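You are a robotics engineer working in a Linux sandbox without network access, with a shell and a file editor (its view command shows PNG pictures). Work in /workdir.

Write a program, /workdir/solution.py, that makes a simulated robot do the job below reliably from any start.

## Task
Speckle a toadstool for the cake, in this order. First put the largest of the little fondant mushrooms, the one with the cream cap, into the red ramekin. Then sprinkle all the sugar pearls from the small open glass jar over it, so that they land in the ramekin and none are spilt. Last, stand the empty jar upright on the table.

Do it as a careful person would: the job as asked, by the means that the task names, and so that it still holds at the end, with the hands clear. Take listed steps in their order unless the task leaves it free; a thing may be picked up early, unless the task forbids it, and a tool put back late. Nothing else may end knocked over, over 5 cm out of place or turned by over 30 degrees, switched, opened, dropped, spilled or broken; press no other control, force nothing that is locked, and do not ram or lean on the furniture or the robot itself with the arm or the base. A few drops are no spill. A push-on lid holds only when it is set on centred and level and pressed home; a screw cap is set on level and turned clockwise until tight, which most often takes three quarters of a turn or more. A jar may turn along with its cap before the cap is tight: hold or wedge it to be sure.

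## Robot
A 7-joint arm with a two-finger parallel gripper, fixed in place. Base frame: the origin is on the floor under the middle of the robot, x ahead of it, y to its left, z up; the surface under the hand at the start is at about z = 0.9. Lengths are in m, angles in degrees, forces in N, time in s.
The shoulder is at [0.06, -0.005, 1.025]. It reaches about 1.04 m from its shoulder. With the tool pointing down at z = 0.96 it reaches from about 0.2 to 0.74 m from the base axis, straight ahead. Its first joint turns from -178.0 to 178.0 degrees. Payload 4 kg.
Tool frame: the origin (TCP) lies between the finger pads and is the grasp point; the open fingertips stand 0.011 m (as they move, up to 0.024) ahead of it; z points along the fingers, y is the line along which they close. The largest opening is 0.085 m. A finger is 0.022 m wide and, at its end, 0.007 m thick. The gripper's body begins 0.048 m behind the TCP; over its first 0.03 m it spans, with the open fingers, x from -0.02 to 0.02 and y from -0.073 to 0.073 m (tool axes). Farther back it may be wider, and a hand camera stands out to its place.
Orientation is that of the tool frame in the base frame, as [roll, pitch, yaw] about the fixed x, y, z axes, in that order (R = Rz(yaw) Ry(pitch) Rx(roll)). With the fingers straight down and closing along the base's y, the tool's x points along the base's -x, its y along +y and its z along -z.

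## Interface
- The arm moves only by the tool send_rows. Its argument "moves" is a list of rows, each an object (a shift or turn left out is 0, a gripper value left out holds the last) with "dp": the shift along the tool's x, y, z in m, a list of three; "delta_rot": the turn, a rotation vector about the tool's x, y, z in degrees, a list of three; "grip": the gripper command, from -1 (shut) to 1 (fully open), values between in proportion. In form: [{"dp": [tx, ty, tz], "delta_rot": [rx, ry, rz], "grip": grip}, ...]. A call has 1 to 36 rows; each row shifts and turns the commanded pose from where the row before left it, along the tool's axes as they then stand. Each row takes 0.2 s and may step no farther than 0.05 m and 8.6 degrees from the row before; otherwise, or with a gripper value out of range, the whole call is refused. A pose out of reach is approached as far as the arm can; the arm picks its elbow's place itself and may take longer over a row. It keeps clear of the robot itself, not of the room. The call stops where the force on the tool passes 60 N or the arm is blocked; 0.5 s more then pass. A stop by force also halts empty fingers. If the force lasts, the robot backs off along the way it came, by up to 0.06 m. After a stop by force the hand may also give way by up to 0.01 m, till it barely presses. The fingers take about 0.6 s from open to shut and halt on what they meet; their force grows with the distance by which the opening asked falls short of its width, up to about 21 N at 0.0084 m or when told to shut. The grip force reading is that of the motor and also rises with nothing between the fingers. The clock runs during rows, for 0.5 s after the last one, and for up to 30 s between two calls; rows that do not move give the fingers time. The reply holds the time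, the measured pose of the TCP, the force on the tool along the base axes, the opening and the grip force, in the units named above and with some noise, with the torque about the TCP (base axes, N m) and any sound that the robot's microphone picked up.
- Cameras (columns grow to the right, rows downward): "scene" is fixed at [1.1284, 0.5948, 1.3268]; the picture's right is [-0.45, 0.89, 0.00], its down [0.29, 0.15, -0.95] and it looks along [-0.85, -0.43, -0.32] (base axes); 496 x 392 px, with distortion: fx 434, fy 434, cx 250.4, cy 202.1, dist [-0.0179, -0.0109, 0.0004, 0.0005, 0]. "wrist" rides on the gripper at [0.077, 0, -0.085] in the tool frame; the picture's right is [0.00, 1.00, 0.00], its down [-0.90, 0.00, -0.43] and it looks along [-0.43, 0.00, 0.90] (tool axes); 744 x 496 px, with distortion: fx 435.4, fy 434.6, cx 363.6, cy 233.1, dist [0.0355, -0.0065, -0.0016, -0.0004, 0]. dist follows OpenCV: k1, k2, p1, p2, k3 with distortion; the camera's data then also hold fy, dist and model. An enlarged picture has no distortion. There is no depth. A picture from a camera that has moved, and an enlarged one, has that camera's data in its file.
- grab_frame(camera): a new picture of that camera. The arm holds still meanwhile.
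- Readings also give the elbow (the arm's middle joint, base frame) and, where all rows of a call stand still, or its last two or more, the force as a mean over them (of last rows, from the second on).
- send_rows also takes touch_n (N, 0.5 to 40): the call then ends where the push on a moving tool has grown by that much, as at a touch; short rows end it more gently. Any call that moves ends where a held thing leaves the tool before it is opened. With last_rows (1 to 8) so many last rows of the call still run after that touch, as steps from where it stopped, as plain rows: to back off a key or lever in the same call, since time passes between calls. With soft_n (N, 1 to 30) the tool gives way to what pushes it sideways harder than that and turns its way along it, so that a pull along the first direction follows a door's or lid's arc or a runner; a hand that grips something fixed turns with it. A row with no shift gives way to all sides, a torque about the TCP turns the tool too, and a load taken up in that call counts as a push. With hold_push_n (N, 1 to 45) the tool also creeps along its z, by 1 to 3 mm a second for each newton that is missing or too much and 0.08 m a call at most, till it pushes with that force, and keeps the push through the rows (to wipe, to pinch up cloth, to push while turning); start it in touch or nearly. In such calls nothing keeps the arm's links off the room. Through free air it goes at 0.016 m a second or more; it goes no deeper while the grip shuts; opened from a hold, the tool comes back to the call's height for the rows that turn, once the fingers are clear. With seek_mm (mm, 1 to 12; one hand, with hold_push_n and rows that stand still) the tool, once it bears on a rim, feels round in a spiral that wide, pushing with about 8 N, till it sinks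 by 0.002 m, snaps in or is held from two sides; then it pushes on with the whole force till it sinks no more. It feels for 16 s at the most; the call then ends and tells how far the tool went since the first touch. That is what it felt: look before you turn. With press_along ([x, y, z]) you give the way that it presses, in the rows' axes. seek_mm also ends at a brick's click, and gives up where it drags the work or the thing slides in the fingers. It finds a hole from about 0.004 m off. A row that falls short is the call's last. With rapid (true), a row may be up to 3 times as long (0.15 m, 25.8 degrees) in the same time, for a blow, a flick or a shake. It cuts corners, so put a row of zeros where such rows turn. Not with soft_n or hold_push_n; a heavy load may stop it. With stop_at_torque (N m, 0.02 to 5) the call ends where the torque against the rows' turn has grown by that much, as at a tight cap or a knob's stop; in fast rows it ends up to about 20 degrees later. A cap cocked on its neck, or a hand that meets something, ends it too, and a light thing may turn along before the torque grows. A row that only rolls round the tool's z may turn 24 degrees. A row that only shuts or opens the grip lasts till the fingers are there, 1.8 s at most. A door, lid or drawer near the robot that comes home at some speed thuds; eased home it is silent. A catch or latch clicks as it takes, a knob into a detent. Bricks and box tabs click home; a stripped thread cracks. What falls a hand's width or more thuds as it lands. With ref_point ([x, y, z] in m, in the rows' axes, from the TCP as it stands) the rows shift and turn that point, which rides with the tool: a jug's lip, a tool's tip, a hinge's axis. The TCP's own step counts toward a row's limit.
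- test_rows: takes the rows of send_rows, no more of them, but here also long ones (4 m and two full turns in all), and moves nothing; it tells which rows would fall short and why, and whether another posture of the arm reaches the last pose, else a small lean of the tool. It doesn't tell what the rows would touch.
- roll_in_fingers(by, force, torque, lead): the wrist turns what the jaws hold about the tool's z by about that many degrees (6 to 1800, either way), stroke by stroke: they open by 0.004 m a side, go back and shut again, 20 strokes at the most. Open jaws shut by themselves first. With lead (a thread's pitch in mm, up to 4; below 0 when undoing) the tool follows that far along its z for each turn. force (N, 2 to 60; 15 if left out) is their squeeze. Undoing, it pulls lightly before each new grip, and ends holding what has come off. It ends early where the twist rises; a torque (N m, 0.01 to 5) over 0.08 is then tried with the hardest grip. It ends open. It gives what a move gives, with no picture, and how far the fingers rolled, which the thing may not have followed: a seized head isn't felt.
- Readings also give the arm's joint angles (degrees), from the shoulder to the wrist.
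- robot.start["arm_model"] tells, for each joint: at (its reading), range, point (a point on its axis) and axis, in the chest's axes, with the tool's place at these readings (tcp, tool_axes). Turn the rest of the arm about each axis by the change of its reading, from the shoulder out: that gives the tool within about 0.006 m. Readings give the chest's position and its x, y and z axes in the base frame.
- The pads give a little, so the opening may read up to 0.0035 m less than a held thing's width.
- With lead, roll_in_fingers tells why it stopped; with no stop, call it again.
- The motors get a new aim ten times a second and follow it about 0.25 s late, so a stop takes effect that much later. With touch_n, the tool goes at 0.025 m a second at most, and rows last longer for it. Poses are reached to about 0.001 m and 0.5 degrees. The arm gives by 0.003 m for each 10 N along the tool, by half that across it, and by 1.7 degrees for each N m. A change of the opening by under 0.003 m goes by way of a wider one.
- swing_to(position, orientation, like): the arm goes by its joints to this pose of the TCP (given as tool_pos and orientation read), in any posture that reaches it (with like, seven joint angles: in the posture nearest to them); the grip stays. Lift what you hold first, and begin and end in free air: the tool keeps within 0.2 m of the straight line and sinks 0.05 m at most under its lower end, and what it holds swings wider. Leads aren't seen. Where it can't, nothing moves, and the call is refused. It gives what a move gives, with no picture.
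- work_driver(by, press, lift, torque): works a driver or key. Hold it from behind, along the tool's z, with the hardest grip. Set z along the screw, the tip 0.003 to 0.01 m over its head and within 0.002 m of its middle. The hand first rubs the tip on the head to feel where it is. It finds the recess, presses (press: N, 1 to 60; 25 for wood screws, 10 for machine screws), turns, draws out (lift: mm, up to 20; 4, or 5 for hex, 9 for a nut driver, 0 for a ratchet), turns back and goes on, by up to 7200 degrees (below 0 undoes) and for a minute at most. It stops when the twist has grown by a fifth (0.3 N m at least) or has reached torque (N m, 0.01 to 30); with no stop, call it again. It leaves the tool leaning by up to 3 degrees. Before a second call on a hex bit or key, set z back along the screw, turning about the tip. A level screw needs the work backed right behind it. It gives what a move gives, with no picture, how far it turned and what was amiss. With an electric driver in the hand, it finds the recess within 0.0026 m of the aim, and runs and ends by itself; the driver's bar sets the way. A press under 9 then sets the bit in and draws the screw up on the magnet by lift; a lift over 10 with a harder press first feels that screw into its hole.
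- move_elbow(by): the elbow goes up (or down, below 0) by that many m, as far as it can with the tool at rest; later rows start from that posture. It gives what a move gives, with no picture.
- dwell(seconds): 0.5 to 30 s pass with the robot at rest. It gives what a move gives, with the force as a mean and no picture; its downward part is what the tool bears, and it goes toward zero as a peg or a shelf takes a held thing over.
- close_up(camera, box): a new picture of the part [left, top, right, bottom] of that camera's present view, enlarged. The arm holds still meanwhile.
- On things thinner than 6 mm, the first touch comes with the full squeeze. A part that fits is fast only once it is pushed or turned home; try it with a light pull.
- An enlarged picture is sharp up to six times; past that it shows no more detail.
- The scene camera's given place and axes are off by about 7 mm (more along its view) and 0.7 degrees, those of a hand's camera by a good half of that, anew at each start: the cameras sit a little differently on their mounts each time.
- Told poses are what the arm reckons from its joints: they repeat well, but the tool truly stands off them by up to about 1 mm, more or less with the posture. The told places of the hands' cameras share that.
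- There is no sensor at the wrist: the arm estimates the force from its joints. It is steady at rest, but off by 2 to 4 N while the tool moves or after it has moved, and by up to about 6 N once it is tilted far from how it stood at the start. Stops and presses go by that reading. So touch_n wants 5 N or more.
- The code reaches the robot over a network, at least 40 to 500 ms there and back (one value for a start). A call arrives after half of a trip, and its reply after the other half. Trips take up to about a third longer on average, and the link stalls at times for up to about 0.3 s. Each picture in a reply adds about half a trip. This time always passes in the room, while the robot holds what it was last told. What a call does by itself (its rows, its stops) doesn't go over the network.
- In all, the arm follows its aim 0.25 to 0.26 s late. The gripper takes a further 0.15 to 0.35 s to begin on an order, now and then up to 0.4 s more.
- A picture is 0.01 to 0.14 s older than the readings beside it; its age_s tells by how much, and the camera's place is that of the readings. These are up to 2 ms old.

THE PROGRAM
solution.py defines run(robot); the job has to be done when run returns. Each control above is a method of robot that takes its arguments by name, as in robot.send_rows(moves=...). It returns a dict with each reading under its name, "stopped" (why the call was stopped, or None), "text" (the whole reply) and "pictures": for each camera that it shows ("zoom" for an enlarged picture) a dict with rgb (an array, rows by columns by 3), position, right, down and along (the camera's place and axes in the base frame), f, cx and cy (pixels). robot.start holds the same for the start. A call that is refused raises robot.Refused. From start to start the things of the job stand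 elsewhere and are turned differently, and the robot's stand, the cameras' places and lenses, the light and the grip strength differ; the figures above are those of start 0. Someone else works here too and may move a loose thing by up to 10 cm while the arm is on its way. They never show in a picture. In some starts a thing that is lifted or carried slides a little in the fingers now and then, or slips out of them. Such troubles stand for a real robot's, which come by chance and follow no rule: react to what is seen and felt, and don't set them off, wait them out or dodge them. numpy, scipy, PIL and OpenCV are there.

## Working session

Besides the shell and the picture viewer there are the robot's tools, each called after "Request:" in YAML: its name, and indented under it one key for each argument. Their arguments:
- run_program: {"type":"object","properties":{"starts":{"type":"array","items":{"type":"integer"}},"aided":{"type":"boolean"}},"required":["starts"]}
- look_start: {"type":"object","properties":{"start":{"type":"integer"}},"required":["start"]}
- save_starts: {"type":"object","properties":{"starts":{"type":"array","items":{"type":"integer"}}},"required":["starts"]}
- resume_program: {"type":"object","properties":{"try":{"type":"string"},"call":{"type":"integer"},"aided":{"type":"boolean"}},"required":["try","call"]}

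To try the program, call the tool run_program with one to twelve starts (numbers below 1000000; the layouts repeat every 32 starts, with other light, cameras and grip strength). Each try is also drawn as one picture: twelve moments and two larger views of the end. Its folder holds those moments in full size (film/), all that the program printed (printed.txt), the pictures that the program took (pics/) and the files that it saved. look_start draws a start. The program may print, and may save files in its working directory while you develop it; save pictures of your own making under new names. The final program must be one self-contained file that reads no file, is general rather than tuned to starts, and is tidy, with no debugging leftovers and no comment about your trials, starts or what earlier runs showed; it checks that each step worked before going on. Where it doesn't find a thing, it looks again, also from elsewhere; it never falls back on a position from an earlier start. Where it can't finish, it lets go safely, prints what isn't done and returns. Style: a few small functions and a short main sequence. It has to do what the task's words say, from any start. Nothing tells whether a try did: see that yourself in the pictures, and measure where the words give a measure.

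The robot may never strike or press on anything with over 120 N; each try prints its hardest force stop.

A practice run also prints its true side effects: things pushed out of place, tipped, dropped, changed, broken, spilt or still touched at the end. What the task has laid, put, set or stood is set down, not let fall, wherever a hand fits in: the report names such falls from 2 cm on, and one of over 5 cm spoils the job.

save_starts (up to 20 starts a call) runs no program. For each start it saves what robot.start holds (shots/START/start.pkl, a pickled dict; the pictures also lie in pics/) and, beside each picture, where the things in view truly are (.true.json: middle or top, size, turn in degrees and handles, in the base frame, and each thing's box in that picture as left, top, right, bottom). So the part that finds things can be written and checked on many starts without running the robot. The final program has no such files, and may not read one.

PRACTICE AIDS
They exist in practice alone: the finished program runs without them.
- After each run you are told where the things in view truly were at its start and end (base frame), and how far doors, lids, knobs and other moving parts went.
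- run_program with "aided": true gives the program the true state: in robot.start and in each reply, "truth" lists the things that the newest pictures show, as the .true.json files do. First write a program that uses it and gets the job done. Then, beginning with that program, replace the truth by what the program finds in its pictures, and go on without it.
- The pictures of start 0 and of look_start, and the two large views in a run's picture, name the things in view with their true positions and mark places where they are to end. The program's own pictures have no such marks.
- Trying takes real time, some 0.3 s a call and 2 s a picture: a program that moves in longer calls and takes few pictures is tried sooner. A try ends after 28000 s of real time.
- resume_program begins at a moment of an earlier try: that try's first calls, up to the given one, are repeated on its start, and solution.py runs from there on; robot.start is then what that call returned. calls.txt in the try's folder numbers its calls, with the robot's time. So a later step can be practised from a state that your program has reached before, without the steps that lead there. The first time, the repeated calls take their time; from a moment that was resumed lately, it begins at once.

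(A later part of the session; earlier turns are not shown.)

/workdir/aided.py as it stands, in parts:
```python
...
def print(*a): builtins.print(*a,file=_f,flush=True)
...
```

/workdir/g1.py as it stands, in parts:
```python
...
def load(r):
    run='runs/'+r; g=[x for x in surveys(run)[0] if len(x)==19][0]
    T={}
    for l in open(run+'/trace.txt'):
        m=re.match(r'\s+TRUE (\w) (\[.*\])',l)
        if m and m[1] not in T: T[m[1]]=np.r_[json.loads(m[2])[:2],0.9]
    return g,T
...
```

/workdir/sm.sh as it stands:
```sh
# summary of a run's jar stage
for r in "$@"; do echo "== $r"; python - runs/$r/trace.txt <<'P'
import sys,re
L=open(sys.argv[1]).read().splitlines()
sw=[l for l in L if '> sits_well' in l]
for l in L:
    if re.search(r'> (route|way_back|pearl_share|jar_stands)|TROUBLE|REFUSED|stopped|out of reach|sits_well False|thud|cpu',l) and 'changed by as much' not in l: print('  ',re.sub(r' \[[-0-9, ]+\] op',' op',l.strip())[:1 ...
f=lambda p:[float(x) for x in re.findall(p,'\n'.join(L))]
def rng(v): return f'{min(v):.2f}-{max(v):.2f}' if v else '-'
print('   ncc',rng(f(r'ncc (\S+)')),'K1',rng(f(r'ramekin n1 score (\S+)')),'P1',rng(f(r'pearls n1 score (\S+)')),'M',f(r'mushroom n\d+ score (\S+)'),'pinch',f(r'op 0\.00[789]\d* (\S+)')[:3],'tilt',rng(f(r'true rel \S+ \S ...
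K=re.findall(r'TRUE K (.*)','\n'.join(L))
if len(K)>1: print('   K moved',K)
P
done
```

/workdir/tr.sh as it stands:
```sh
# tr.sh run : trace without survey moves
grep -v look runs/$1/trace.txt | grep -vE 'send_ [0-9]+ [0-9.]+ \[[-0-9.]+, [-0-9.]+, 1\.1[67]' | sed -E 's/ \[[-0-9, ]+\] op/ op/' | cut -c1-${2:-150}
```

Request:
run_program:
  starts: [10,31,26,18,23,29,8,13]
  aided: true

```text
start 10: the program ran to its end; ended at 194 s after 137 calls; force stops 0; side effects: none; picture: runs/023_start10/film.png
truly, at the start (base frame, m): fondant mushroom middle [0.506, -0.044, 0.913], turned -150.0 degrees; ramekin middle [0.521, 0.337, 0.923], turned -161.0 degrees; open jar of sugar pearls middle [0.514, 0.091, 0.942], turned 134.0 degrees; work table top [0.509, 0.325, 0.9], turned 135.0 degrees; paint plate middle [0.341, 0.124, 0.91], turned 135.0 degrees; chocolatey teaspoon middle [0.395, 0.044, 0.924], turned 119.0 degrees; unpainted meringue drop middle [0.344, 0.328, 0.909], turned 144.0 degrees; unpainted meringue mushroom cap middle [0.297, 0.299, 0.91], turned 137.0 degrees; ganache lump middle [0.347, 0.054, 0.921], turned -173.0 degrees; unpainted meringue drop middle [0.383, 0.362, 0.909], turned 144.0 degrees; meringue stem middle [0.312, 0.346, 0.908], turned 137.0 degrees; unpainted meringue drop middle [0.241, 0.234, 0.909], turned 146.0 degrees; unpainted meringue mushroom cap middle [0.338, 0.379, 0.911], turned 139.0 degrees; wide paintbrush middle [0.214, 0.212, 0.909], turned 63.0 degrees; unpainted meringue mushroom cap middle [0.38, 0.403, 0.91], turned 133.0 degrees; unpainted meringue mushroom cap middle [0.273, 0.372, 0.91], turned 125.0 degrees
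truly, at the end (base frame, m): fondant mushroom middle [0.523, 0.334, 0.921], turned -138.0 degrees; ramekin middle [0.521, 0.337, 0.923], turned -161.0 degrees; open jar of sugar pearls middle [0.611, 0.277, 0.942], turned 129.0 degrees; work table top [0.509, 0.325, 0.9], turned 135.0 degrees; unpainted meringue drop middle [0.383, 0.362, 0.909], turned 144.0 degrees; unpainted meringue drop middle [0.344, 0.328, 0.909], turned 144.0 degrees; unpainted meringue mushroom cap middle [0.38, 0.403, 0.91], turned 133.0 degrees; unpainted meringue mushroom cap middle [0.297, 0.299, 0.91], turned 137.0 degrees; unpainted meringue mushroom cap middle [0.338, 0.379, 0.911], turned 139.0 degrees; meringue stem middle [0.312, 0.346, 0.908], turned 137.0 degrees; paint plate middle [0.341, 0.124, 0.91], turned 135.0 degrees; unpainted meringue drop middle [0.331, 0.423, 0.91], turned 145.0 degrees; unpainted meringue mushroom cap middle [0.273, 0.372, 0.91], turned 125.0 degrees; unpainted meringue drop middle [0.308, 0.417, 0.91], turned 143.0 degrees; unpainted meringue drop middle [0.241, 0.234, 0.909], turned 146.0 degrees; chocolatey teaspoon middle [0.395, 0.044, 0.924], turned 119.0 degrees
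truly, parts that move: phone side button slides from 0 (shut) to 1 (open) mm: -0 at the start, -0 to -0 on the way, -0 at the end; blue plunger slides from 0 (shut) to 5 (open) mm: -0 at the start, -0 to -0 on the way, -0 at the end

start 31: the program ran to its end; ended at 220 s after 132 calls; force stops 0; side effects: none; picture: runs/023_start31/film.png
truly, at the start (base frame, m): fondant mushroom middle [0.542, -0.009, 0.913], turned -150.0 degrees; ramekin middle [0.713, 0.334, 0.923], turned 151.0 degrees; open jar of sugar pearls middle [0.325, -0.006, 0.942], turned 55.0 degrees; work table top [0.544, 0.361, 0.9], turned 135.0 degrees; ganache lump middle [0.382, 0.089, 0.921], turned -173.0 degrees; chocolatey teaspoon middle [0.431, 0.079, 0.924], turned 119.0 degrees; paint plate middle [0.376, 0.159, 0.91], turned 135.0 degrees; white chocolate chunk middle [0.216, 0.073, 0.906], turned 147.0 degrees; unpainted meringue drop middle [0.26, 0.228, 0.91], turned 131.0 degrees; wide paintbrush middle [0.249, 0.247, 0.909], turned 63.0 degrees; unpainted meringue drop middle [0.276, 0.269, 0.909], turned 146.0 degrees; unpainted meringue drop middle [0.225, 0.268, 0.912], turned 143.0 degrees; fine paintbrush middle [0.526, -0.057, 0.904], turned -170.0 degrees; meringue stem middle [0.173, 0.24, 0.909], turned 141.0 degrees; white chocolate button middle [0.591, 0.035, 0.904], turned 135.0 degrees; fondant mushroom middle [0.595, 0.012, 0.908], turned -39.0 degrees
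truly, at the end (base frame, m): fondant mushroom middle [0.717, 0.33, 0.921], turned -147.0 degrees; ramekin middle [0.713, 0.334, 0.923], turned 151.0 degrees; open jar of sugar pearls middle [0.676, 0.231, 0.942], turned 38.0 degrees; work table top [0.544, 0.361, 0.9], turned 135.0 degrees; cling film scrap middle [0.673, 0.096, 0.903], its own corners [[0.716, 0.112, 0.906], [0.639, 0.126, 0.901], [0.634, 0.078, 0.907], [0.707, 0.066, 0.907]], 92% lying open; unpainted meringue drop middle [0.418, 0.397, 0.909], turned 144.0 degrees; white chocolate button middle [0.617, 0.061, 0.904], turned 135.0 degrees; unpainted meringue drop middle [0.38, 0.363, 0.909], turned 144.0 degrees; unpainted meringue mushroom cap middle [0.415, 0.438, 0.91], turned 133.0 degrees; white chocolate button middle [0.591, 0.035, 0.904], turned 135.0 degrees; white chocolate button middle [0.606, 0.032, 0.904], turned 135.0 degrees; white chocolate button middle [0.623, 0.03, 0.904], turned 135.0 degrees; chocolatey teaspoon middle [0.431, 0.079, 0.924], turned 119.0 degrees; white chocolate button middle [0.638, 0.02, 0.904], turned 135.0 degrees; paint plate middle [0.376, 0.159, 0.91], turned 135.0 degrees; fondant mushroom middle [0.595, 0.012, 0.908], turned -39.0 degrees
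truly, parts that move: phone side button slides from 0 (shut) to 1 (open) mm: -0 at the start, -0 to -0 on the way, -0 at the end; blue plunger slides from 0 (shut) to 5 (open) mm: -0 at the start, -0 to -0 on the way, -0 at the end

start 26: the program ran to its end; ended at 190 s after 128 calls; force stops 0; side effects: none; picture: runs/023_start26/film.png
truly, at the start (base frame, m): fondant mushroom middle [0.542, -0.009, 0.913], turned -150.0 degrees; ramekin middle [0.651, 0.279, 0.923], turned -142.0 degrees; open jar of sugar pearls middle [0.528, 0.112, 0.942], turned -53.0 degrees; work table top [0.544, 0.361, 0.9], turned 135.0 degrees; unpainted meringue drop middle [0.225, 0.268, 0.912], turned 143.0 degrees; wide paintbrush middle [0.249, 0.247, 0.909], turned 63.0 degrees; unpainted meringue drop middle [0.257, 0.313, 0.909], turned 147.0 degrees; unpainted meringue drop middle [0.189, 0.297, 0.91], turned 137.0 degrees; unpainted meringue drop middle [0.276, 0.269, 0.909], turned 146.0 degrees; meringue stem middle [0.242, 0.321, 0.906], turned 139.0 degrees; pink painted meringue drop middle [0.182, 0.269, 0.912], turned 131.0 degrees; unpainted meringue drop middle [0.26, 0.228, 0.91], turned 131.0 degrees; unpainted meringue drop middle [0.244, 0.369, 0.912], turned 123.0 degrees; unpainted meringue drop middle [0.185, 0.328, 0.908], turned 130.0 degrees; unpainted meringue drop middle [0.278, 0.358, 0.908], turned 129.0 degrees; meringue stem middle [0.173, 0.24, 0.909], turned 141.0 degrees
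truly, at the end (base frame, m): fondant mushroom middle [0.651, 0.276, 0.921], turned -148.0 degrees; ramekin middle [0.65, 0.279, 0.923], turned -142.0 degrees; open jar of sugar pearls middle [0.758, 0.295, 0.942], turned -81.0 degrees; work table top [0.544, 0.361, 0.9], turned 135.0 degrees; chocolatey teaspoon middle [0.431, 0.079, 0.924], turned 119.0 degrees; cling film scrap middle [0.673, 0.096, 0.903], its own corners [[0.716, 0.112, 0.906], [0.639, 0.126, 0.901], [0.634, 0.078, 0.907], [0.707, 0.066, 0.907]], 92% lying open; white chocolate button middle [0.617, 0.061, 0.904], turned 135.0 degrees; paint plate middle [0.376, 0.159, 0.91], turned 135.0 degrees; white chocolate button middle [0.591, 0.035, 0.904], turned 135.0 degrees; unpainted meringue drop middle [0.418, 0.397, 0.909], turned 144.0 degrees; white chocolate button middle [0.606, 0.032, 0.904], turned 135.0 degrees; ganache lump middle [0.382, 0.089, 0.921], turned -173.0 degrees; unpainted meringue drop middle [0.38, 0.363, 0.909], turned 144.0 degrees; white chocolate button middle [0.623, 0.03, 0.904], turned 135.0 degrees; fondant mushroom middle [0.595, 0.012, 0.908], turned -39.0 degrees; white chocolate button middle [0.638, 0.02, 0.904], turned 135.0 degrees
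truly, parts that move: phone side button slides from 0 (shut) to 1 (open) mm: -0 at the start, -0 to -0 on the way, -0 at the end; blue plunger slides from 0 (shut) to 5 (open) mm: -0 at the start, -0 to -0 on the way, -0 at the end

start 18: the program ran to its end; ended at 198 s after 128 calls; force stops 0; side effects: none; picture: runs/023_start18/film.png
truly, at the start (base frame, m): fondant mushroom middle [0.542, 0.062, 0.913], turned -150.0 degrees; ramekin middle [0.698, 0.358, 0.923], turned -173.0 degrees; open jar of sugar pearls middle [0.332, 0.03, 0.942], turned -162.0 degrees; work table top [0.544, 0.431, 0.9], turned 135.0 degrees; ganache lump middle [0.382, 0.16, 0.921], turned -173.0 degrees; chocolatey teaspoon middle [0.431, 0.15, 0.924], turned 119.0 degrees; paint plate middle [0.376, 0.23, 0.91], turned 135.0 degrees; unpainted meringue drop middle [0.276, 0.34, 0.909], turned 146.0 degrees; wide paintbrush middle [0.249, 0.318, 0.909], turned 63.0 degrees; unpainted meringue mushroom cap middle [0.333, 0.405, 0.91], turned 137.0 degrees; unpainted meringue drop middle [0.225, 0.339, 0.912], turned 143.0 degrees; unpainted meringue drop middle [0.38, 0.434, 0.909], turned 144.0 degrees; white chocolate chunk middle [0.216, 0.144, 0.906], turned 147.0 degrees; meringue stem middle [0.347, 0.452, 0.908], turned 137.0 degrees; unpainted meringue drop middle [0.278, 0.429, 0.908], turned 129.0 degrees; meringue stem middle [0.173, 0.311, 0.909], turned 141.0 degrees
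truly, at the end (base frame, m): fondant mushroom middle [0.701, 0.352, 0.921], turned -142.0 degrees; ramekin middle [0.697, 0.357, 0.923], turned -172.0 degrees; open jar of sugar pearls middle [0.64, 0.265, 0.942], turned -178.0 degrees; work table top [0.544, 0.431, 0.9], turned 135.0 degrees; cling film scrap middle [0.673, 0.167, 0.903], its own corners [[0.716, 0.183, 0.906], [0.639, 0.197, 0.901], [0.634, 0.149, 0.907], [0.707, 0.136, 0.907]], 92% lying open; white chocolate button middle [0.617, 0.132, 0.904], turned 135.0 degrees; white chocolate button middle [0.606, 0.103, 0.904], turned 135.0 degrees; white chocolate button middle [0.623, 0.101, 0.904], turned 135.0 degrees; chocolatey teaspoon middle [0.431, 0.15, 0.924], turned 119.0 degrees; fondant mushroom middle [0.595, 0.083, 0.908], turned -39.0 degrees; paint plate middle [0.376, 0.23, 0.91], turned 135.0 degrees; blue plunger middle [0.642, 0.042, 0.931], slid to -0.0 (shut 0.0, open 0.005); ganache lump middle [0.382, 0.16, 0.921], turned -173.0 degrees; fondant mushroom middle [0.58, 0.049, 0.907], turned 155.0 degrees; flower plunger mould middle [0.642, 0.042, 0.913], turned 135.0 degrees; baking paper sheet middle [0.741, 0.079, 0.9], its own corners [[0.991, 0.098, 0.9], [0.76, 0.329, 0.904], [0.491, 0.06, 0.9], [0.722, -0.17, 0.9]], 100% lying open
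truly, parts that move: phone side button slides from 0 (shut) to 1 (open) mm: -0 at the start, -0 to -0 on the way, -0 at the end; blue plunger slides from 0 (shut) to 5 (open) mm: -0 at the start, -0 to -0 on the way, -0 at the end

start 23: the program ran to its end; ended at 198 s after 136 calls; force stops 0; side effects: none; picture: runs/023_start23/film.png
truly, at the start (base frame, m): fondant mushroom middle [0.506, 0.027, 0.913], turned -150.0 degrees; ramekin middle [0.643, 0.437, 0.923], turned 170.0 degrees; open jar of sugar pearls middle [0.296, 0.027, 0.942], turned -119.0 degrees; work table top [0.509, 0.396, 0.9], turned 135.0 degrees; chocolatey teaspoon middle [0.395, 0.115, 0.924], turned 119.0 degrees; ganache lump middle [0.347, 0.125, 0.921], turned -173.0 degrees; paint plate middle [0.341, 0.194, 0.91], turned 135.0 degrees; white chocolate button middle [0.556, 0.071, 0.904], turned 135.0 degrees; fondant mushroom middle [0.56, 0.047, 0.908], turned -39.0 degrees; white chocolate button middle [0.581, 0.096, 0.904], turned 135.0 degrees; white chocolate button middle [0.571, 0.068, 0.904], turned 135.0 degrees; white chocolate button middle [0.588, 0.066, 0.904], turned 135.0 degrees; fondant mushroom middle [0.545, 0.014, 0.907], turned 155.0 degrees; fine paintbrush middle [0.49, -0.022, 0.904], turned -170.0 degrees; blue plunger middle [0.607, 0.007, 0.931], slid to -0.0 (shut 0.0, open 0.005); white chocolate button middle [0.602, 0.055, 0.904], turned 135.0 degrees
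truly, at the end (base frame, m): fondant mushroom middle [0.698, 0.449, 0.921], turned -140.0 degrees; ramekin middle [0.692, 0.451, 0.923], turned 166.0 degrees; open jar of sugar pearls middle [0.742, 0.355, 0.942], turned -152.0 degrees; work table top [0.509, 0.396, 0.9], turned 135.0 degrees; unpainted meringue mushroom cap middle [0.38, 0.473, 0.91], turned 133.0 degrees; cling film scrap middle [0.638, 0.132, 0.903], its own corners [[0.68, 0.147, 0.906], [0.603, 0.161, 0.901], [0.598, 0.114, 0.907], [0.671, 0.101, 0.907]], 92% lying open; unpainted meringue mushroom cap middle [0.338, 0.449, 0.911], turned 139.0 degrees; unpainted meringue drop middle [0.331, 0.493, 0.91], turned 145.0 degrees; white chocolate button middle [0.581, 0.096, 0.904], turned 135.0 degrees; unpainted meringue mushroom cap middle [0.297, 0.37, 0.91], turned 137.0 degrees; white chocolate button middle [0.556, 0.071, 0.904], turned 135.0 degrees; white chocolate button middle [0.571, 0.068, 0.904], turned 135.0 degrees; white chocolate button middle [0.588, 0.066, 0.904], turned 135.0 degrees; paint plate middle [0.341, 0.194, 0.91], turned 135.0 degrees; chocolatey teaspoon middle [0.395, 0.115, 0.924], turned 119.0 degrees; unpainted meringue mushroom cap middle [0.273, 0.442, 0.91], turned 125.0 degrees
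truly, parts that move: blue plunger slides from 0 (shut) to 5 (open) mm: -0 at the start, -0 to -0 on the way, -0 at the end; phone side button slides from 0 (shut) to 1 (open) mm: -0 at the start, -0 to -0 on the way, -0 at the end

start 29: the program ran to its end; ended at 224 s after 150 calls; force stops 0; side effects: none; picture: runs/023_start29/film.png
truly, at the start (base frame, m): fondant mushroom middle [0.542, 0.062, 0.913], turned -150.0 degrees; ramekin middle [0.682, 0.394, 0.923], turned 61.0 degrees; open jar of sugar pearls middle [0.327, 0.025, 0.942], turned -45.0 degrees; work table top [0.544, 0.431, 0.9], turned 135.0 degrees; ganache lump middle [0.382, 0.16, 0.921], turned -173.0 degrees; chocolatey teaspoon middle [0.431, 0.15, 0.924], turned 119.0 degrees; paint plate middle [0.376, 0.23, 0.91], turned 135.0 degrees; white chocolate chunk middle [0.216, 0.144, 0.906], turned 147.0 degrees; fine paintbrush middle [0.526, 0.014, 0.904], turned -170.0 degrees; fondant mushroom middle [0.58, 0.049, 0.907], turned 155.0 degrees; fondant mushroom middle [0.595, 0.083, 0.908], turned -39.0 degrees; unpainted meringue drop middle [0.26, 0.298, 0.91], turned 131.0 degrees; white chocolate button middle [0.591, 0.106, 0.904], turned 135.0 degrees; phone side button middle [0.502, -0.103, 0.905], slid to -0.0 (shut 0.0, open 0.001); white chocolate button middle [0.606, 0.103, 0.904], turned 135.0 degrees; blue plunger middle [0.642, 0.042, 0.931], slid to -0.0 (shut 0.0, open 0.005)
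truly, at the end (base frame, m): fondant mushroom middle [0.686, 0.39, 0.921], turned -141.0 degrees; ramekin middle [0.682, 0.394, 0.923], turned 61.0 degrees; open jar of sugar pearls middle [0.659, 0.29, 0.942], turned -67.0 degrees; work table top [0.544, 0.431, 0.9], turned 135.0 degrees; cling film scrap middle [0.673, 0.167, 0.903], its own corners [[0.716, 0.183, 0.906], [0.639, 0.197, 0.901], [0.634, 0.149, 0.907], [0.707, 0.136, 0.907]], 92% lying open; white chocolate button middle [0.617, 0.132, 0.904], turned 135.0 degrees; chocolatey teaspoon middle [0.431, 0.15, 0.924], turned 119.0 degrees; paint plate middle [0.376, 0.23, 0.91], turned 135.0 degrees; white chocolate button middle [0.606, 0.103, 0.904], turned 135.0 degrees; white chocolate button middle [0.623, 0.101, 0.904], turned 135.0 degrees; unpainted meringue mushroom cap middle [0.415, 0.509, 0.91], turned 133.0 degrees; fondant mushroom middle [0.595, 0.083, 0.908], turned -39.0 degrees; white chocolate button middle [0.638, 0.091, 0.904], turned 135.0 degrees; unpainted meringue mushroom cap middle [0.374, 0.485, 0.911], turned 139.0 degrees; ganache lump middle [0.382, 0.16, 0.921], turned -173.0 degrees; unpainted meringue mushroom cap middle [0.333, 0.405, 0.91], turned 137.0 degrees
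truly, parts that move: phone side button slides from 0 (shut) to 1 (open) mm: -0 at the start, -0 to -0 on the way, -0 at the end; blue plunger slides from 0 (shut) to 5 (open) mm: -0 at the start, -0 to -0 on the way, -0 at the end

start 8: the program ran to its end; ended at 205 s after 128 calls; force stops 0; side effects: plunger cutter was pushed out of place; picture: runs/023_start8/film.png
truly, at the start (base frame, m): fondant mushroom middle [0.577, 0.027, 0.913], turned -150.0 degrees; ramekin middle [0.672, 0.252, 0.923], turned 147.0 degrees; open jar of sugar pearls middle [0.421, -0.078, 0.942], turned -48.0 degrees; work table top [0.58, 0.396, 0.9], turned 135.0 degrees; ganache lump middle [0.418, 0.125, 0.921], turned -173.0 degrees; chocolatey teaspoon middle [0.466, 0.115, 0.924], turned 119.0 degrees; white chocolate chunk middle [0.252, 0.109, 0.906], turned 147.0 degrees; paint plate middle [0.412, 0.194, 0.91], turned 135.0 degrees; fine paintbrush middle [0.561, -0.022, 0.904], turned -170.0 degrees; unpainted meringue drop middle [0.295, 0.263, 0.91], turned 131.0 degrees; fondant mushroom middle [0.615, 0.014, 0.907], turned 155.0 degrees; phone side button middle [0.537, -0.138, 0.905], slid to -0.0 (shut 0.0, open 0.001); fondant mushroom middle [0.631, 0.047, 0.908], turned -39.0 degrees; wide paintbrush middle [0.284, 0.283, 0.909], turned 63.0 degrees; white chocolate button middle [0.627, 0.071, 0.904], turned 135.0 degrees; unpainted meringue drop middle [0.311, 0.305, 0.909], turned 146.0 degrees
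truly, at the end (base frame, m): fondant mushroom middle [0.676, 0.25, 0.921], turned -154.0 degrees; ramekin middle [0.672, 0.252, 0.923], turned 147.0 degrees; open jar of sugar pearls middle [0.587, 0.182, 0.942], turned -35.0 degrees; work table top [0.58, 0.396, 0.9], turned 135.0 degrees; chocolatey teaspoon middle [0.466, 0.115, 0.924], turned 119.0 degrees; white chocolate button middle [0.652, 0.096, 0.904], turned 135.0 degrees; white chocolate button middle [0.627, 0.07, 0.904], turned 135.0 degrees; paint plate middle [0.412, 0.194, 0.91], turned 135.0 degrees; cling film scrap middle [0.709, 0.131, 0.903], its own corners [[0.751, 0.146, 0.905], [0.674, 0.161, 0.902], [0.669, 0.113, 0.906], [0.742, 0.1, 0.907]], 93% lying open; ganache lump middle [0.418, 0.125, 0.921], turned -173.0 degrees; white chocolate button middle [0.642, 0.068, 0.904], turned 135.0 degrees; fondant mushroom middle [0.631, 0.047, 0.908], turned -39.0 degrees; white chocolate button middle [0.659, 0.066, 0.904], turned 135.0 degrees; white chocolate button middle [0.673, 0.055, 0.904], turned 135.0 degrees; fondant mushroom middle [0.615, 0.014, 0.907], turned 155.0 degrees; white chocolate button middle [0.67, 0.035, 0.904], turned 135.0 degrees
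truly, parts that move: phone side button slides from 0 (shut) to 1 (open) mm: -0 at the start, -0 to -0 on the way, -0 at the end; blue plunger slides from 0 (shut) to 5 (open) mm: -0 at the start, -0 to -0 on the way, -0 at the end

start 13: the program ran to its end; ended at 200 s after 144 calls; force stops 0; side effects: none; picture: runs/023_start13/film.png
truly, at the start (base frame, m): fondant mushroom middle [0.542, 0.062, 0.913], turned -150.0 degrees; ramekin middle [0.496, 0.331, 0.923], turned 126.0 degrees; open jar of sugar pearls middle [0.317, 0.06, 0.942], turned 132.0 degrees; work table top [0.544, 0.431, 0.9], turned 135.0 degrees; chocolatey teaspoon middle [0.431, 0.15, 0.924], turned 119.0 degrees; ganache lump middle [0.382, 0.16, 0.921], turned -173.0 degrees; paint plate middle [0.376, 0.23, 0.91], turned 135.0 degrees; white chocolate button middle [0.591, 0.106, 0.904], turned 135.0 degrees; fondant mushroom middle [0.595, 0.083, 0.908], turned -39.0 degrees; fine paintbrush middle [0.526, 0.014, 0.904], turned -170.0 degrees; unpainted meringue drop middle [0.26, 0.298, 0.91], turned 131.0 degrees; white chocolate button middle [0.606, 0.103, 0.904], turned 135.0 degrees; white chocolate button middle [0.617, 0.132, 0.904], turned 135.0 degrees; fondant mushroom middle [0.58, 0.049, 0.907], turned 155.0 degrees; white chocolate chunk middle [0.216, 0.144, 0.906], turned 147.0 degrees; unpainted meringue drop middle [0.276, 0.34, 0.909], turned 146.0 degrees
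truly, at the end (base frame, m): fondant mushroom middle [0.497, 0.329, 0.921], turned -140.0 degrees; ramekin middle [0.496, 0.331, 0.923], turned 126.0 degrees; open jar of sugar pearls middle [0.586, 0.273, 0.942], turned 122.0 degrees; work table top [0.544, 0.431, 0.9], turned 135.0 degrees; paint plate middle [0.376, 0.23, 0.91], turned 135.0 degrees; chocolatey teaspoon middle [0.431, 0.15, 0.924], turned 119.0 degrees; ganache lump middle [0.382, 0.16, 0.921], turned -173.0 degrees; unpainted meringue drop middle [0.276, 0.34, 0.909], turned 146.0 degrees; unpainted meringue drop middle [0.26, 0.298, 0.91], turned 131.0 degrees; unpainted meringue mushroom cap middle [0.333, 0.405, 0.91], turned 137.0 degrees; wide paintbrush middle [0.249, 0.318, 0.909], turned 63.0 degrees; unpainted meringue drop middle [0.38, 0.434, 0.909], turned 144.0 degrees; unpainted meringue drop middle [0.257, 0.384, 0.909], turned 147.0 degrees; meringue stem middle [0.347, 0.452, 0.908], turned 137.0 degrees; unpainted meringue drop middle [0.225, 0.339, 0.912], turned 143.0 degrees; unpainted meringue drop middle [0.418, 0.468, 0.909], turned 144.0 degrees
truly, parts that move: phone side button slides from 0 (shut) to 1 (open) mm: -0 at the start, -0 to -0 on the way, -0 at the end; blue plunger slides from 0 (shut) to 5 (open) mm: -0 at the start, -0 to -0 on the way, -0 at the end
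```

```bash
cd /workdir && sh sm.sh 023_start10 023_start31 023_start26 023_start18 023_start23 023_start29 023_start8 023_start13; tail -n 5 runs/023_*/printed.txt
```

```text
== 023_start10
   REFUSED swing_to it found no way there; nothing moved
   > route . . . . . . . . . . . . . . . . . . . . . to [0.6   0.285 0.918]
   > sits_well False ncc 0.84 shift [  0.   -1.2 -16. ] true rel -2 -17 tilt 0
   > route . . . . . . . . . . . . . to [0.6   0.285 0.918]
   > sits_well False ncc 0.83 shift [  0.9  -0.6 -16. ] true rel -2 -18 tilt 1
   > route . . to [0.6   0.285 0.918]
   > route . . . to [0.613 0.278 0.918]
   > pearl_share 0.0007
   > jar_stands True 0.58
   > pearl_share 0.7595
   cpu 20.767245578
   ncc 0.83-1.00 K1 0.40-0.68 P1 0.84-0.85 M [0.7, 0.89, 0.5] pinch [2.7, 2.6, 2.8] tilt 0.00-1.00 rel -18.00-1.00
== 023_start31
   > route . . . . . . . . . . . . . . . . . . . . . . . . . . . . . . . . . . . . . . . . . . . . . . . . . . . . . . 
   > route . . . . . . . . . . . . to [0.676 0.23  0.918]
   > pearl_share 0.0004
   > jar_stands True 0.53
   > pearl_share 0.7699
   cpu 22.619929121000002
   ncc 0.95-1.00 K1 0.38-0.58 P1 0.83-0.85 M [0.76, 0.91, 0.65] pinch [4.2, 3.3, 4.2] tilt 0.00-1.00 rel -1.00--0.00
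== 023_start26
   > route . . . . . . . . . . . . . . . . . . . . . . 23 41 55 55 55 55 to [0.717 0.209 0.955]
   > sits_well False ncc 0.37 shift [  0.9   1.8 -16. ] true rel 2 -17 tilt 0
   > route . . . . . . . . . . . . . . . . . . 20 37 55 55 55 55 to [0.717 0.209 0.955]
   > route 55 55 55 37 22 22 22 . . . to [0.761 0.293 0.918]
   > pearl_share 0.0000
   > jar_stands True 0.65
   > pearl_share 0.7817
   cpu 19.183925376
   ncc 0.37-0.99 K1 0.38-0.68 P1 0.85-0.86 M [0.7, 0.89, 0.54] pinch [3.4, 3.8, 3.2] tilt 0.00-1.00 rel -17.00--0.00
   K moved ['[0.651, 0.279, 0.923] -142.0 0', '[0.65, 0.279, 0.923] -142.0 0']
== 023_start18
   > route . . . . . . . . . 22 22 22 22 22 22 22 22 . . . . . . . . . . . . . . . . . . . . . . . . . . 33 51 58 58 58 58 to [0.766 0.293
   > route 58 58 58 58 40 23 . . . . . . . . to [0.64  0.264 0.918]
   > pearl_share 0.0007
   > jar_stands True 0.54
   > pearl_share 0.7590
   cpu 22.888909619
   ncc 0.94-1.00 K1 0.43-0.53 P1 0.85-0.86 M [0.73, 0.85, 0.66] pinch [4.7, 5.2, 4.7] tilt 0.00-1.00 rel 0.00-1.00
   K moved ['[0.698, 0.358, 0.923] -173.0 0', '[0.697, 0.357, 0.923] -172.0 0']
== 023_start23
   > route . . . . . . . . . . . . . . . . . . . . . . . . . . . . . . . . . . . . . . . . . . . . . . . . . . . . . . 
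   > route . . . . . to [0.744 0.353 0.918]
   > pearl_share 0.0035
   > jar_stands True 0.55
   > pearl_share 0.8209
   cpu 23.735225432
   ncc 0.93-0.99 K1 0.33-0.56 P1 0.86-0.86 M [0.65, 0.85, 0.59] pinch [17.9, 1.6, 1.5] tilt 0.00-1.00 rel -1.00-0.00
   K moved ['[0.643, 0.437, 0.923] 170.0 0', '[0.692, 0.451, 0.923] 166.0 0']
== 023_start29
   > route . . . . . . . . . . 22 22 22 22 22 22 22 . . . . . . . . . . . . . . . . . . . . . . . . . . . . . 20 37 55 55 to [0.754 0.
   > sits_well False ncc 0.65 shift [  0.   -0.3 -16. ] true rel -1 -17 tilt 0
   > route . . . . . . . . . . 22 22 22 22 22 22 22 . . . . . . . . . . . . . . . . . . . . . . . . . . . . . 20 37 55 55 to [0.754 0.
   > sits_well False ncc 0.88 shift [ 2.7 -9.6 -5. ] true rel -10 -4 tilt 2
   > route . . . . . . . . . . . . . . . . . . . . . . . 34 51 55 to [0.754 0.335 0.955]
   > route 55 48 30 . . . . . . . . to [0.659 0.287 0.918]
   > pearl_share 0.0050
   > jar_stands True 0.45
   > pearl_share 0.7758
   cpu 26.62809794
   ncc 0.65-0.99 K1 0.41-0.56 P1 0.85-0.86 M [0.7, 0.79, 0.63] pinch [5.8, 5.1, 5.4] tilt 0.00-2.00 rel -17.00-0.00
== 023_start8
   > route . . . . . . . . . . . . 19 22 22 22 22 22 22 22 22 22 22 22 22 22 . . . . . . . . . . . . . . . . . . 29 40 40 to [0.735 0.182 0.94 
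   > route 40 36 19 . . . . . . . . . . . . . . . . . 22 26 26 26 26 26 22 . . . . . . . . to [0.586 0.184 0.918]
   > pearl_share 0.0026
   > jar_stands True 0.50
   > pearl_share 0.8086
   cpu 21.900344241
   ncc 0.95-1.00 K1 0.42-0.49 P1 0.86-0.86 M [0.72, 0.89, 0.5] pinch [4.1, 3.7, 4.2] tilt 0.00-1.00 rel -2.00--0.00
== 023_start13
   > route . . . . . . . . . . . . 22 22 22 22 22 22 . . . . . . . . . . . . . . . . . . . . . . to [0.574 0.277 0.918]
   > sits_well False ncc 0.39 shift [ 0.3 -1.2  1. ] true rel 3 1 tilt 0
   > route 22 22 . . . . . . . . . . . . . . . . . . . . . . to [0.574 0.277 0.918]
   > sits_well False ncc 0.85 shift [ -1.2   0.6 -16. ] true rel 3 -18 tilt 1
   > route . . . . . . . . . . . . to [0.574 0.277 0.918]
   > route . . . to [0.587 0.27  0.918]
   > pearl_share 0.0055
   > jar_stands True 0.55
   > pearl_share 0.8243
   cpu 21.577710365
   ncc 0.39-0.98 K1 0.38-0.62 P1 0.84-0.86 M [0.71, 0.89, 0.49] pinch [3.0, 2.2, 1.8] tilt 0.00-1.00 rel -18.00-1.00
==> runs/023_start10/printed.txt <==

==> runs/023_start13/printed.txt <==

==> runs/023_start18/printed.txt <==

==> runs/023_start23/printed.txt <==

==> runs/023_start26/printed.txt <==

==> runs/023_start29/printed.txt <==

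==> runs/023_start31/printed.txt <==

==> runs/023_start8/printed.txt <==
```

View /workdir/runs/023_start8/film.png

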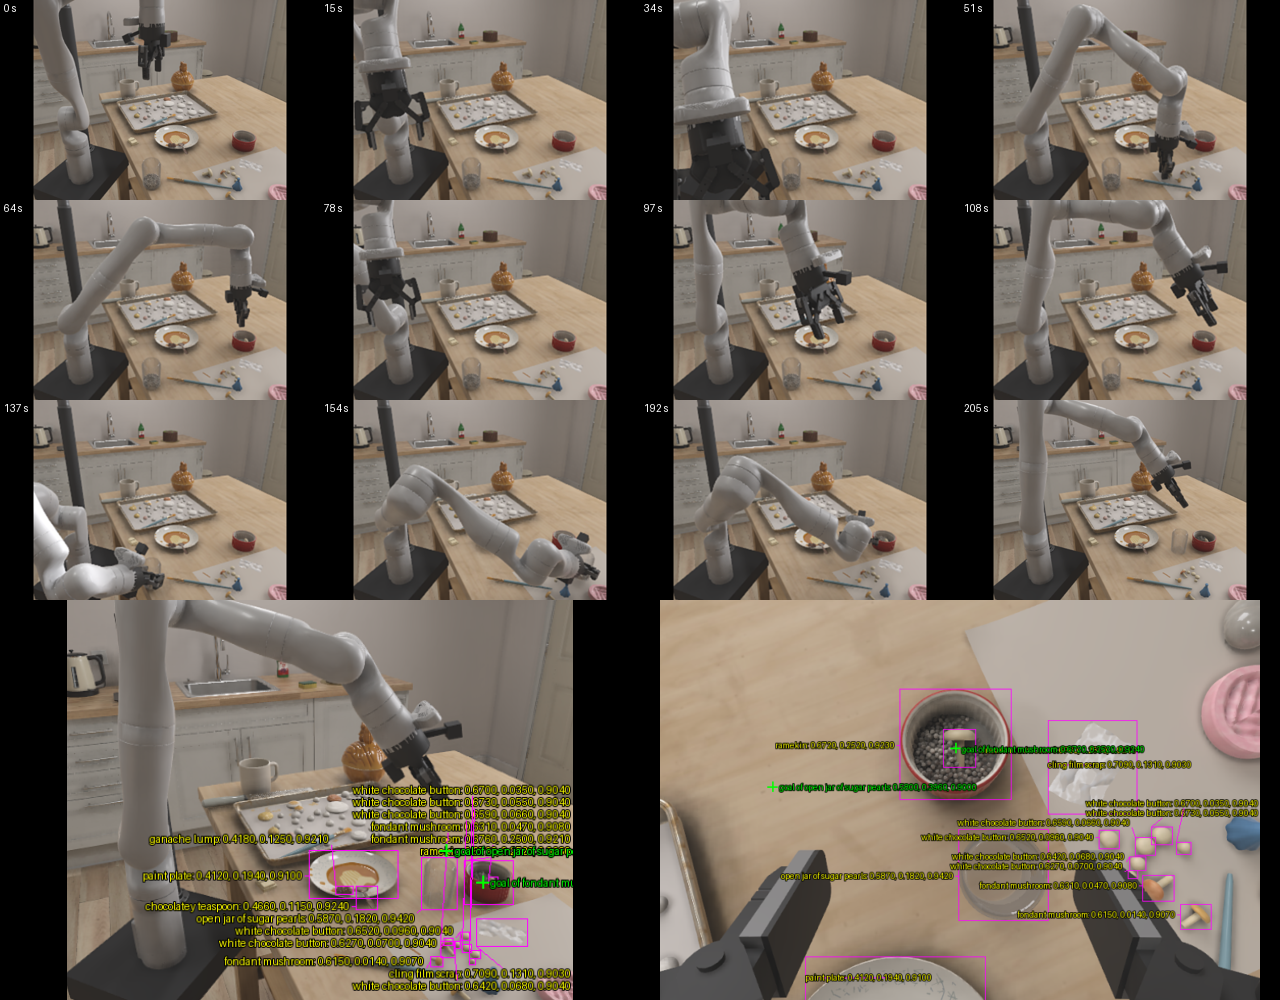

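```bash
cd /workdir && sh tr.sh 023_start8 170 | tail -n 75; ls runs/023_start8/pics | wc -l; ls runs/023_start8/film; python - <<'P'
import json,glob
for f in sorted(glob.glob('/workdir/shots/8/*/*.true.json')+glob.glob('/workdir/shots/8/*.true.json')):
    d=json.load(open(f))
    L=d if isinstance(d,list) else d.get('things',d)
    for t in L:
        if 'plung' in t['name'] or 'cutter' in t['name']: print(f,t)
P
```

```text
  > locate the jar of pearls n1 score 0.86 [ 0.421 -0.077  0.9  ] yaw None err [0. 1.]
83 send_ 4 132.3 [0.4074, -0.1495, 0.9835] op 0.0848 0.1 [3.4, 2.1, 2.8] 
  > locate the jar of pearls n1 score 0.86 [ 0.4215 -0.0765  0.9   ] yaw None err [0.5 1.5]
85 send_ 6 134.5 [0.4214, -0.0762, 0.9428] op 0.0848 0.0 [3.3, 2.2, 2.3] 
86 send_ 1 136.4 [0.4216, -0.0764, 0.9427] op 0.0571 39.4 [3.3, 2.3, 2.4] 
     TRUE J [0.422, -0.078, 0.942] -49.0 0
  > route 18 18 18 18 18 18 18 18 18 18 18 18 19 22 22 22 22 22 22 22 22 22 22 22 22 22 18 18 18 18 18 18 18 18 18 18 18 18 18 18 18 18 18 18 29 40 40 to [0.735 0.182 0.9
88 send_ 2 138.2 [0.4217, -0.0772, 0.9593] op 0.0571 39.6 [3.5, 2.2, 1.2] 
     TRUE J [0.422, -0.079, 0.959] -49.0 0
     TRUE J [0.422, -0.078, 0.959] -49.0 0
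  > sits_well True ncc 1.00 shift [0. 0. 0.] true rel -1 -0 tilt 0
90 send_ 4 140.0 [0.4615, -0.0898, 0.96] op 0.0571 39.6 [3.1, 2.3, 1.1] 
     TRUE J [0.462, -0.091, 0.96] -53.0 0
  > sits_well True ncc 0.99 shift [0. 0. 0.] true rel -1 0 tilt 0
92 send_ 4 141.8 [0.5023, -0.0899, 0.9605] op 0.0571 40.0 [3.3, 1.9, 1.2] 
     TRUE J [0.503, -0.091, 0.96] -55.0 0
     TRUE J [0.502, -0.091, 0.96] -55.0 0
  > sits_well True ncc 0.99 shift [0. 0. 0.] true rel -1 -1 tilt 0
94 send_ 4 143.6 [0.5424, -0.0744, 0.961] op 0.0571 40.2 [3.9, 2.1, 1.6] 
     TRUE J [0.542, -0.076, 0.961] -56.0 0
  > sits_well True ncc 0.98 shift [0. 0. 0.] true rel -2 0 tilt 0
96 send_ 8 146.2 [0.5813, -0.0336, 0.9634] op 0.0571 40.0 [3.2, 2.5, 2.2] 
     TRUE J [0.581, -0.035, 0.963] -54.0 0
  > sits_well True ncc 0.99 shift [0. 0. 0.] true rel -1 -0 tilt 0
98 send_ 7 148.5 [0.6225, 0.004, 0.9647] op 0.0571 39.8 [3.0, 2.0, 1.9] 
     TRUE J [0.623, 0.003, 0.964] -54.0 0
  > sits_well True ncc 0.97 shift [0. 0. 0.] true rel -1 -1 tilt 0
100 send_ 4 150.3 [0.6615, 0.0193, 0.9639] op 0.0571 39.6 [3.3, 2.1, 1.5] 
     TRUE J [0.662, 0.018, 0.963] -58.0 0
  > sits_well True ncc 0.96 shift [0. 0. 0.] true rel -1 -1 tilt 0
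102 send_ 4 152.2 [0.7024, 0.0363, 0.9601] op 0.0571 39.2 [3.0, 2.1, 1.1] 
     TRUE J [0.702, 0.035, 0.959] -61.0 0
  > sits_well True ncc 0.95 shift [0. 0. 0.] true rel -1 -1 tilt 0
104 send_ 6 154.4 [0.7418, 0.0731, 0.9599] op 0.0571 39.8 [4.3, 3.6, 1.3] 
     TRUE J [0.742, 0.072, 0.959] -63.0 0
  > sits_well True ncc 0.95 shift [0. 0. 0.] true rel -1 -1 tilt 0
106 send_ 5 156.4 [0.7778, 0.1094, 0.96] op 0.0571 39.6 [2.8, 1.3, 0.9] 
     TRUE J [0.778, 0.108, 0.959] -65.0 1
  > sits_well True ncc 0.95 shift [0. 0. 0.] true rel -1 -1 tilt 1
108 send_ 4 158.2 [0.7784, 0.1499, 0.9603] op 0.0571 39.9 [2.9, 1.2, 1.0] 
     TRUE J [0.778, 0.148, 0.959] -63.0 0
  > sits_well True ncc 0.95 shift [0. 0. 0.] true rel -2 -1 tilt 0
110 send_ 6 160.4 [0.7473, 0.1864, 0.9718] op 0.0571 39.8 [2.7, 1.0, 0.7] 
     TRUE J [0.747, 0.185, 0.971] -57.0 0
  > sits_well True ncc 0.95 shift [0. 0. 0.] true rel -1 -1 tilt 0
112 send_ 2 161.8 [0.7348, 0.1825, 0.9817] op 0.0571 39.9 [3.8, 2.4, 0.8] 
     TRUE J [0.735, 0.181, 0.981] -56.0 0
     TRUE J [0.735, 0.182, 0.98] -56.0 0
  > sits_well True ncc 0.96 shift [0. 0. 0.] true rel -0 -2 tilt 0
  > route 40 36 19 18 18 18 18 18 18 18 18 18 18 18 18 18 18 18 18 18 22 26 26 26 26 26 22 18 18 18 18 18 18 18 18 to [0.586 0.184 0.918]
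114 send_ 18 167.3 [0.7184, 0.2018, 0.987] op 0.0571 39.5 [0.4, 0.8, -1.1] 
     TRUE J [0.718, 0.201, 0.986] 6.0 60
  > locate the ramekin n1 score 0.42 [0.673  0.2525 0.9   ] yaw None err [1.  0.5]
116 send_ 8 169.9 [0.7084, 0.2104, 0.991] op 0.0571 39.7 [0.6, -0.7, -1.9] 
     TRUE J [0.708, 0.21, 0.99] 40.0 90
117 send_ 33 177.2 [0.6939, 0.2278, 1.0125] op 0.0571 39.7 [0.2, 0.2, -1.7] 
     TRUE M [0.676, 0.25, 0.921] -154.0 8
     TRUE J [0.693, 0.228, 1.011] 80.0 126
118 dwell 0 178.8 [0.6939, 0.228, 1.0126] op 0.0571 39.3 [0.1, 0.1, -1.0] 
     TRUE J [0.693, 0.229, 1.012] 80.0 126
119 send_ 23 184.3 [0.7341, 0.1804, 0.9634] op 0.0571 39.7 [3.2, 1.2, 2.7] 
     TRUE J [0.734, 0.179, 0.962] -56.0 0
120 send_ 36 192.1 [0.586, 0.184, 0.9589] op 0.0571 39.8 [3.9, 0.0, 2.1] 
     TRUE J [0.586, 0.183, 0.958] -35.0 0
  > pearl_share 0.0026
122 send_ 9 194.7 [0.5867, 0.1834, 0.9433] op 0.0571 39.1 [3.7, 1.1, 3.5] stopped in row 8: the force on the tool changed by as much as was aske
     TRUE J [0.587, 0.182, 0.943] -35.0 0
123 send_ 1 195.9 [0.5867, 0.1834, 0.9433] op 0.0852 0.0 [4.0, 1.2, 3.1] 
     TRUE J [0.587, 0.182, 0.942] -35.0 0
124 send_ 5 197.6 [0.5894, 0.1099, 0.9856] op 0.0852 0.0 [3.6, 2.0, 3.1] 
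  > jar_stands True 0.50
126 send_ 6 199.8 [0.5904, 0.1092, 1.15] op 0.0852 0.1 [3.4, 0.5, 2.2] 
127 swing 0 205.2 [0.5725, 0.212, 1.1053] op 0.0852 0.1 [1.7, 0.9, 1.0] 
  > pearl_share 0.8086
cpu 21.900344241
112
00_0s.png
01_15s.png
02_34s.png
03_51s.png
04_64s.png
05_78s.png
06_97s.png
07_108s.png
08_137s.png
09_154s.png
10_192s.png
11_205s.png
```

```bash
cd /workdir && ls runs/023_start8/pics | grep png | tr '\n' ' '; cat mo.py; cat rv.py
```

```text
000_scene.png 000_wrist.png 003_wrist.png 005_wrist.png 007_wrist.png 010_wrist.png 012_wrist.png 014_wrist.png 017_wrist.png 019_wrist.png 021_wrist.png 024_wrist.png 026_wrist.png 028_wrist.png 032_wrist.png 042_wrist.png 048_wrist.png 053_wrist.png 055_wrist.png 057_wrist.png 060_wrist.png 062_wrist.png 064_wrist.png 067_wrist.png 069_wrist.png 072_wrist.png 074_wrist.png 076_wrist.png 079_wrist.png 081_wrist.png 083_wrist.png 086_wrist.png 088_wrist.png 091_wrist.png 093_wrist.png 095_wrist.png 099_wrist.png 101_wrist.png 104_wrist.png 107_wrist.png 109_wrist.png 111_wrist.png 113_wrist.png 116_wrist.png 118_wrist.png 120_wrist.png 122_wrist.png 125_wrist.png 127_wrist.png 129_wrist.png 131_wrist.png 133_wrist.png 136_wrist.png 144_wrist.png 148_wrist.png 152_wrist.png import sys,cv2,numpy as np
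# mo.py out cols width files...
out,cols,w=sys.argv[1],int(sys.argv[2]),int(sys.argv[3]); fs=sys.argv[4:]
ims=[]
for f in fs:
    a=cv2.imread(f); h=int(w*2/3)
    s=min(w/a.shape[1],h/a.shape[0]); a=cv2.resize(a,None,fx=s,fy=s,interpolation=cv2.INTER_AREA if s<1 else cv2.INTER_CUBIC)
    b=np.zeros((h,w,3),np.uint8); b[:a.shape[0],:a.shape[1]]=a[:h,:w]
    cv2.putText(b,'/'.join(f.split('/')[-3::2]).replace('.png',''),(3,14),0,0.45,(0,255,255),1); ims.append(b)
while len(ims)%cols: ims.append(ims[0]*0)
cv2.imwrite(out,np.vstack([np.hstack(ims[i:i+cols]) for i in range(0,len(ims),cols)]))
import json,glob,cv2,numpy as np,importlib
import main as M
def pic(f):
    d=json.load(open(f[:-4]+'.json')); d['rgb']=cv2.imread(f)[...,::-1].copy(); return d
def cam(run):
    c=M.Camera()
    for l in open(run+'/trace.txt'):
        if '> calibrate' in l:
            import re
            n=[float(x) for x in re.findall(r'-?\d+\.?\d*',l)]
            c.mount=np.r_[np.array(n[:3])/1000,np.radians(n[3:6])]; c.table_tints=np.array(n[6:9]); break
    return c
def view(run,n,c=None,opening=0.058): return M.View(pic(f'{run}/pics/{n:03d}_wrist.png'),c or cam(run),opening)
def allviews(run,opening=0.085):
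    c=cam(run); return [(int(f[-13:-10]),M.View(pic(f),c,opening)) for f in sorted(glob.glob(run+'/pics/*_wrist.png'))[1:]]
def surveys(run):
    gs=[[]]; other=[]
    for n,v in allviews(run):
        if abs(v.told[0][2]-1.28)<0.008:
            if gs[-1] and np.hypot(*(v.told[0][:2]-[0.06,0]))<np.hypot(*(gs[-1][-1].told[0][:2]-[0.06,0]))-0.1: gs.append([])
            gs[-1].append(v)
        else: other.append((n,v))
    return gs,other
import sys
def score(thing,*a,**k):
    out={}
    def prof(fr,ev,arg):
        if ev=='return' and fr.f_code.co_name=='locate': out['s']=fr.f_locals['scores'].max()
    sys.setprofile(prof); r=M.locate(thing,*a,**k); sys.setprofile(None)
    return np.round(r[0][:2],3).tolist(),r[1] if r[1] is None else int(r[1]),round(float(out['s']),2)
```

```bash
cd /workdir && R=runs/023_start8/pics; python mo.py /tmp/a.png 4 420 $R/0{83,86,88,91,93}_wrist.png $R/1{13,16,18,20,22,25,27,29,31,33,52}_wrist.png; cp runs/023_start8/route.png /tmp/r.png; python -c "
import cv2
a=cv2.imread('/tmp/r.png'); cv2.imwrite('/tmp/r.png',cv2.resize(a[::-1],None,fx=2,fy=2,interpolation=0))"
```

```text
(no output)
```

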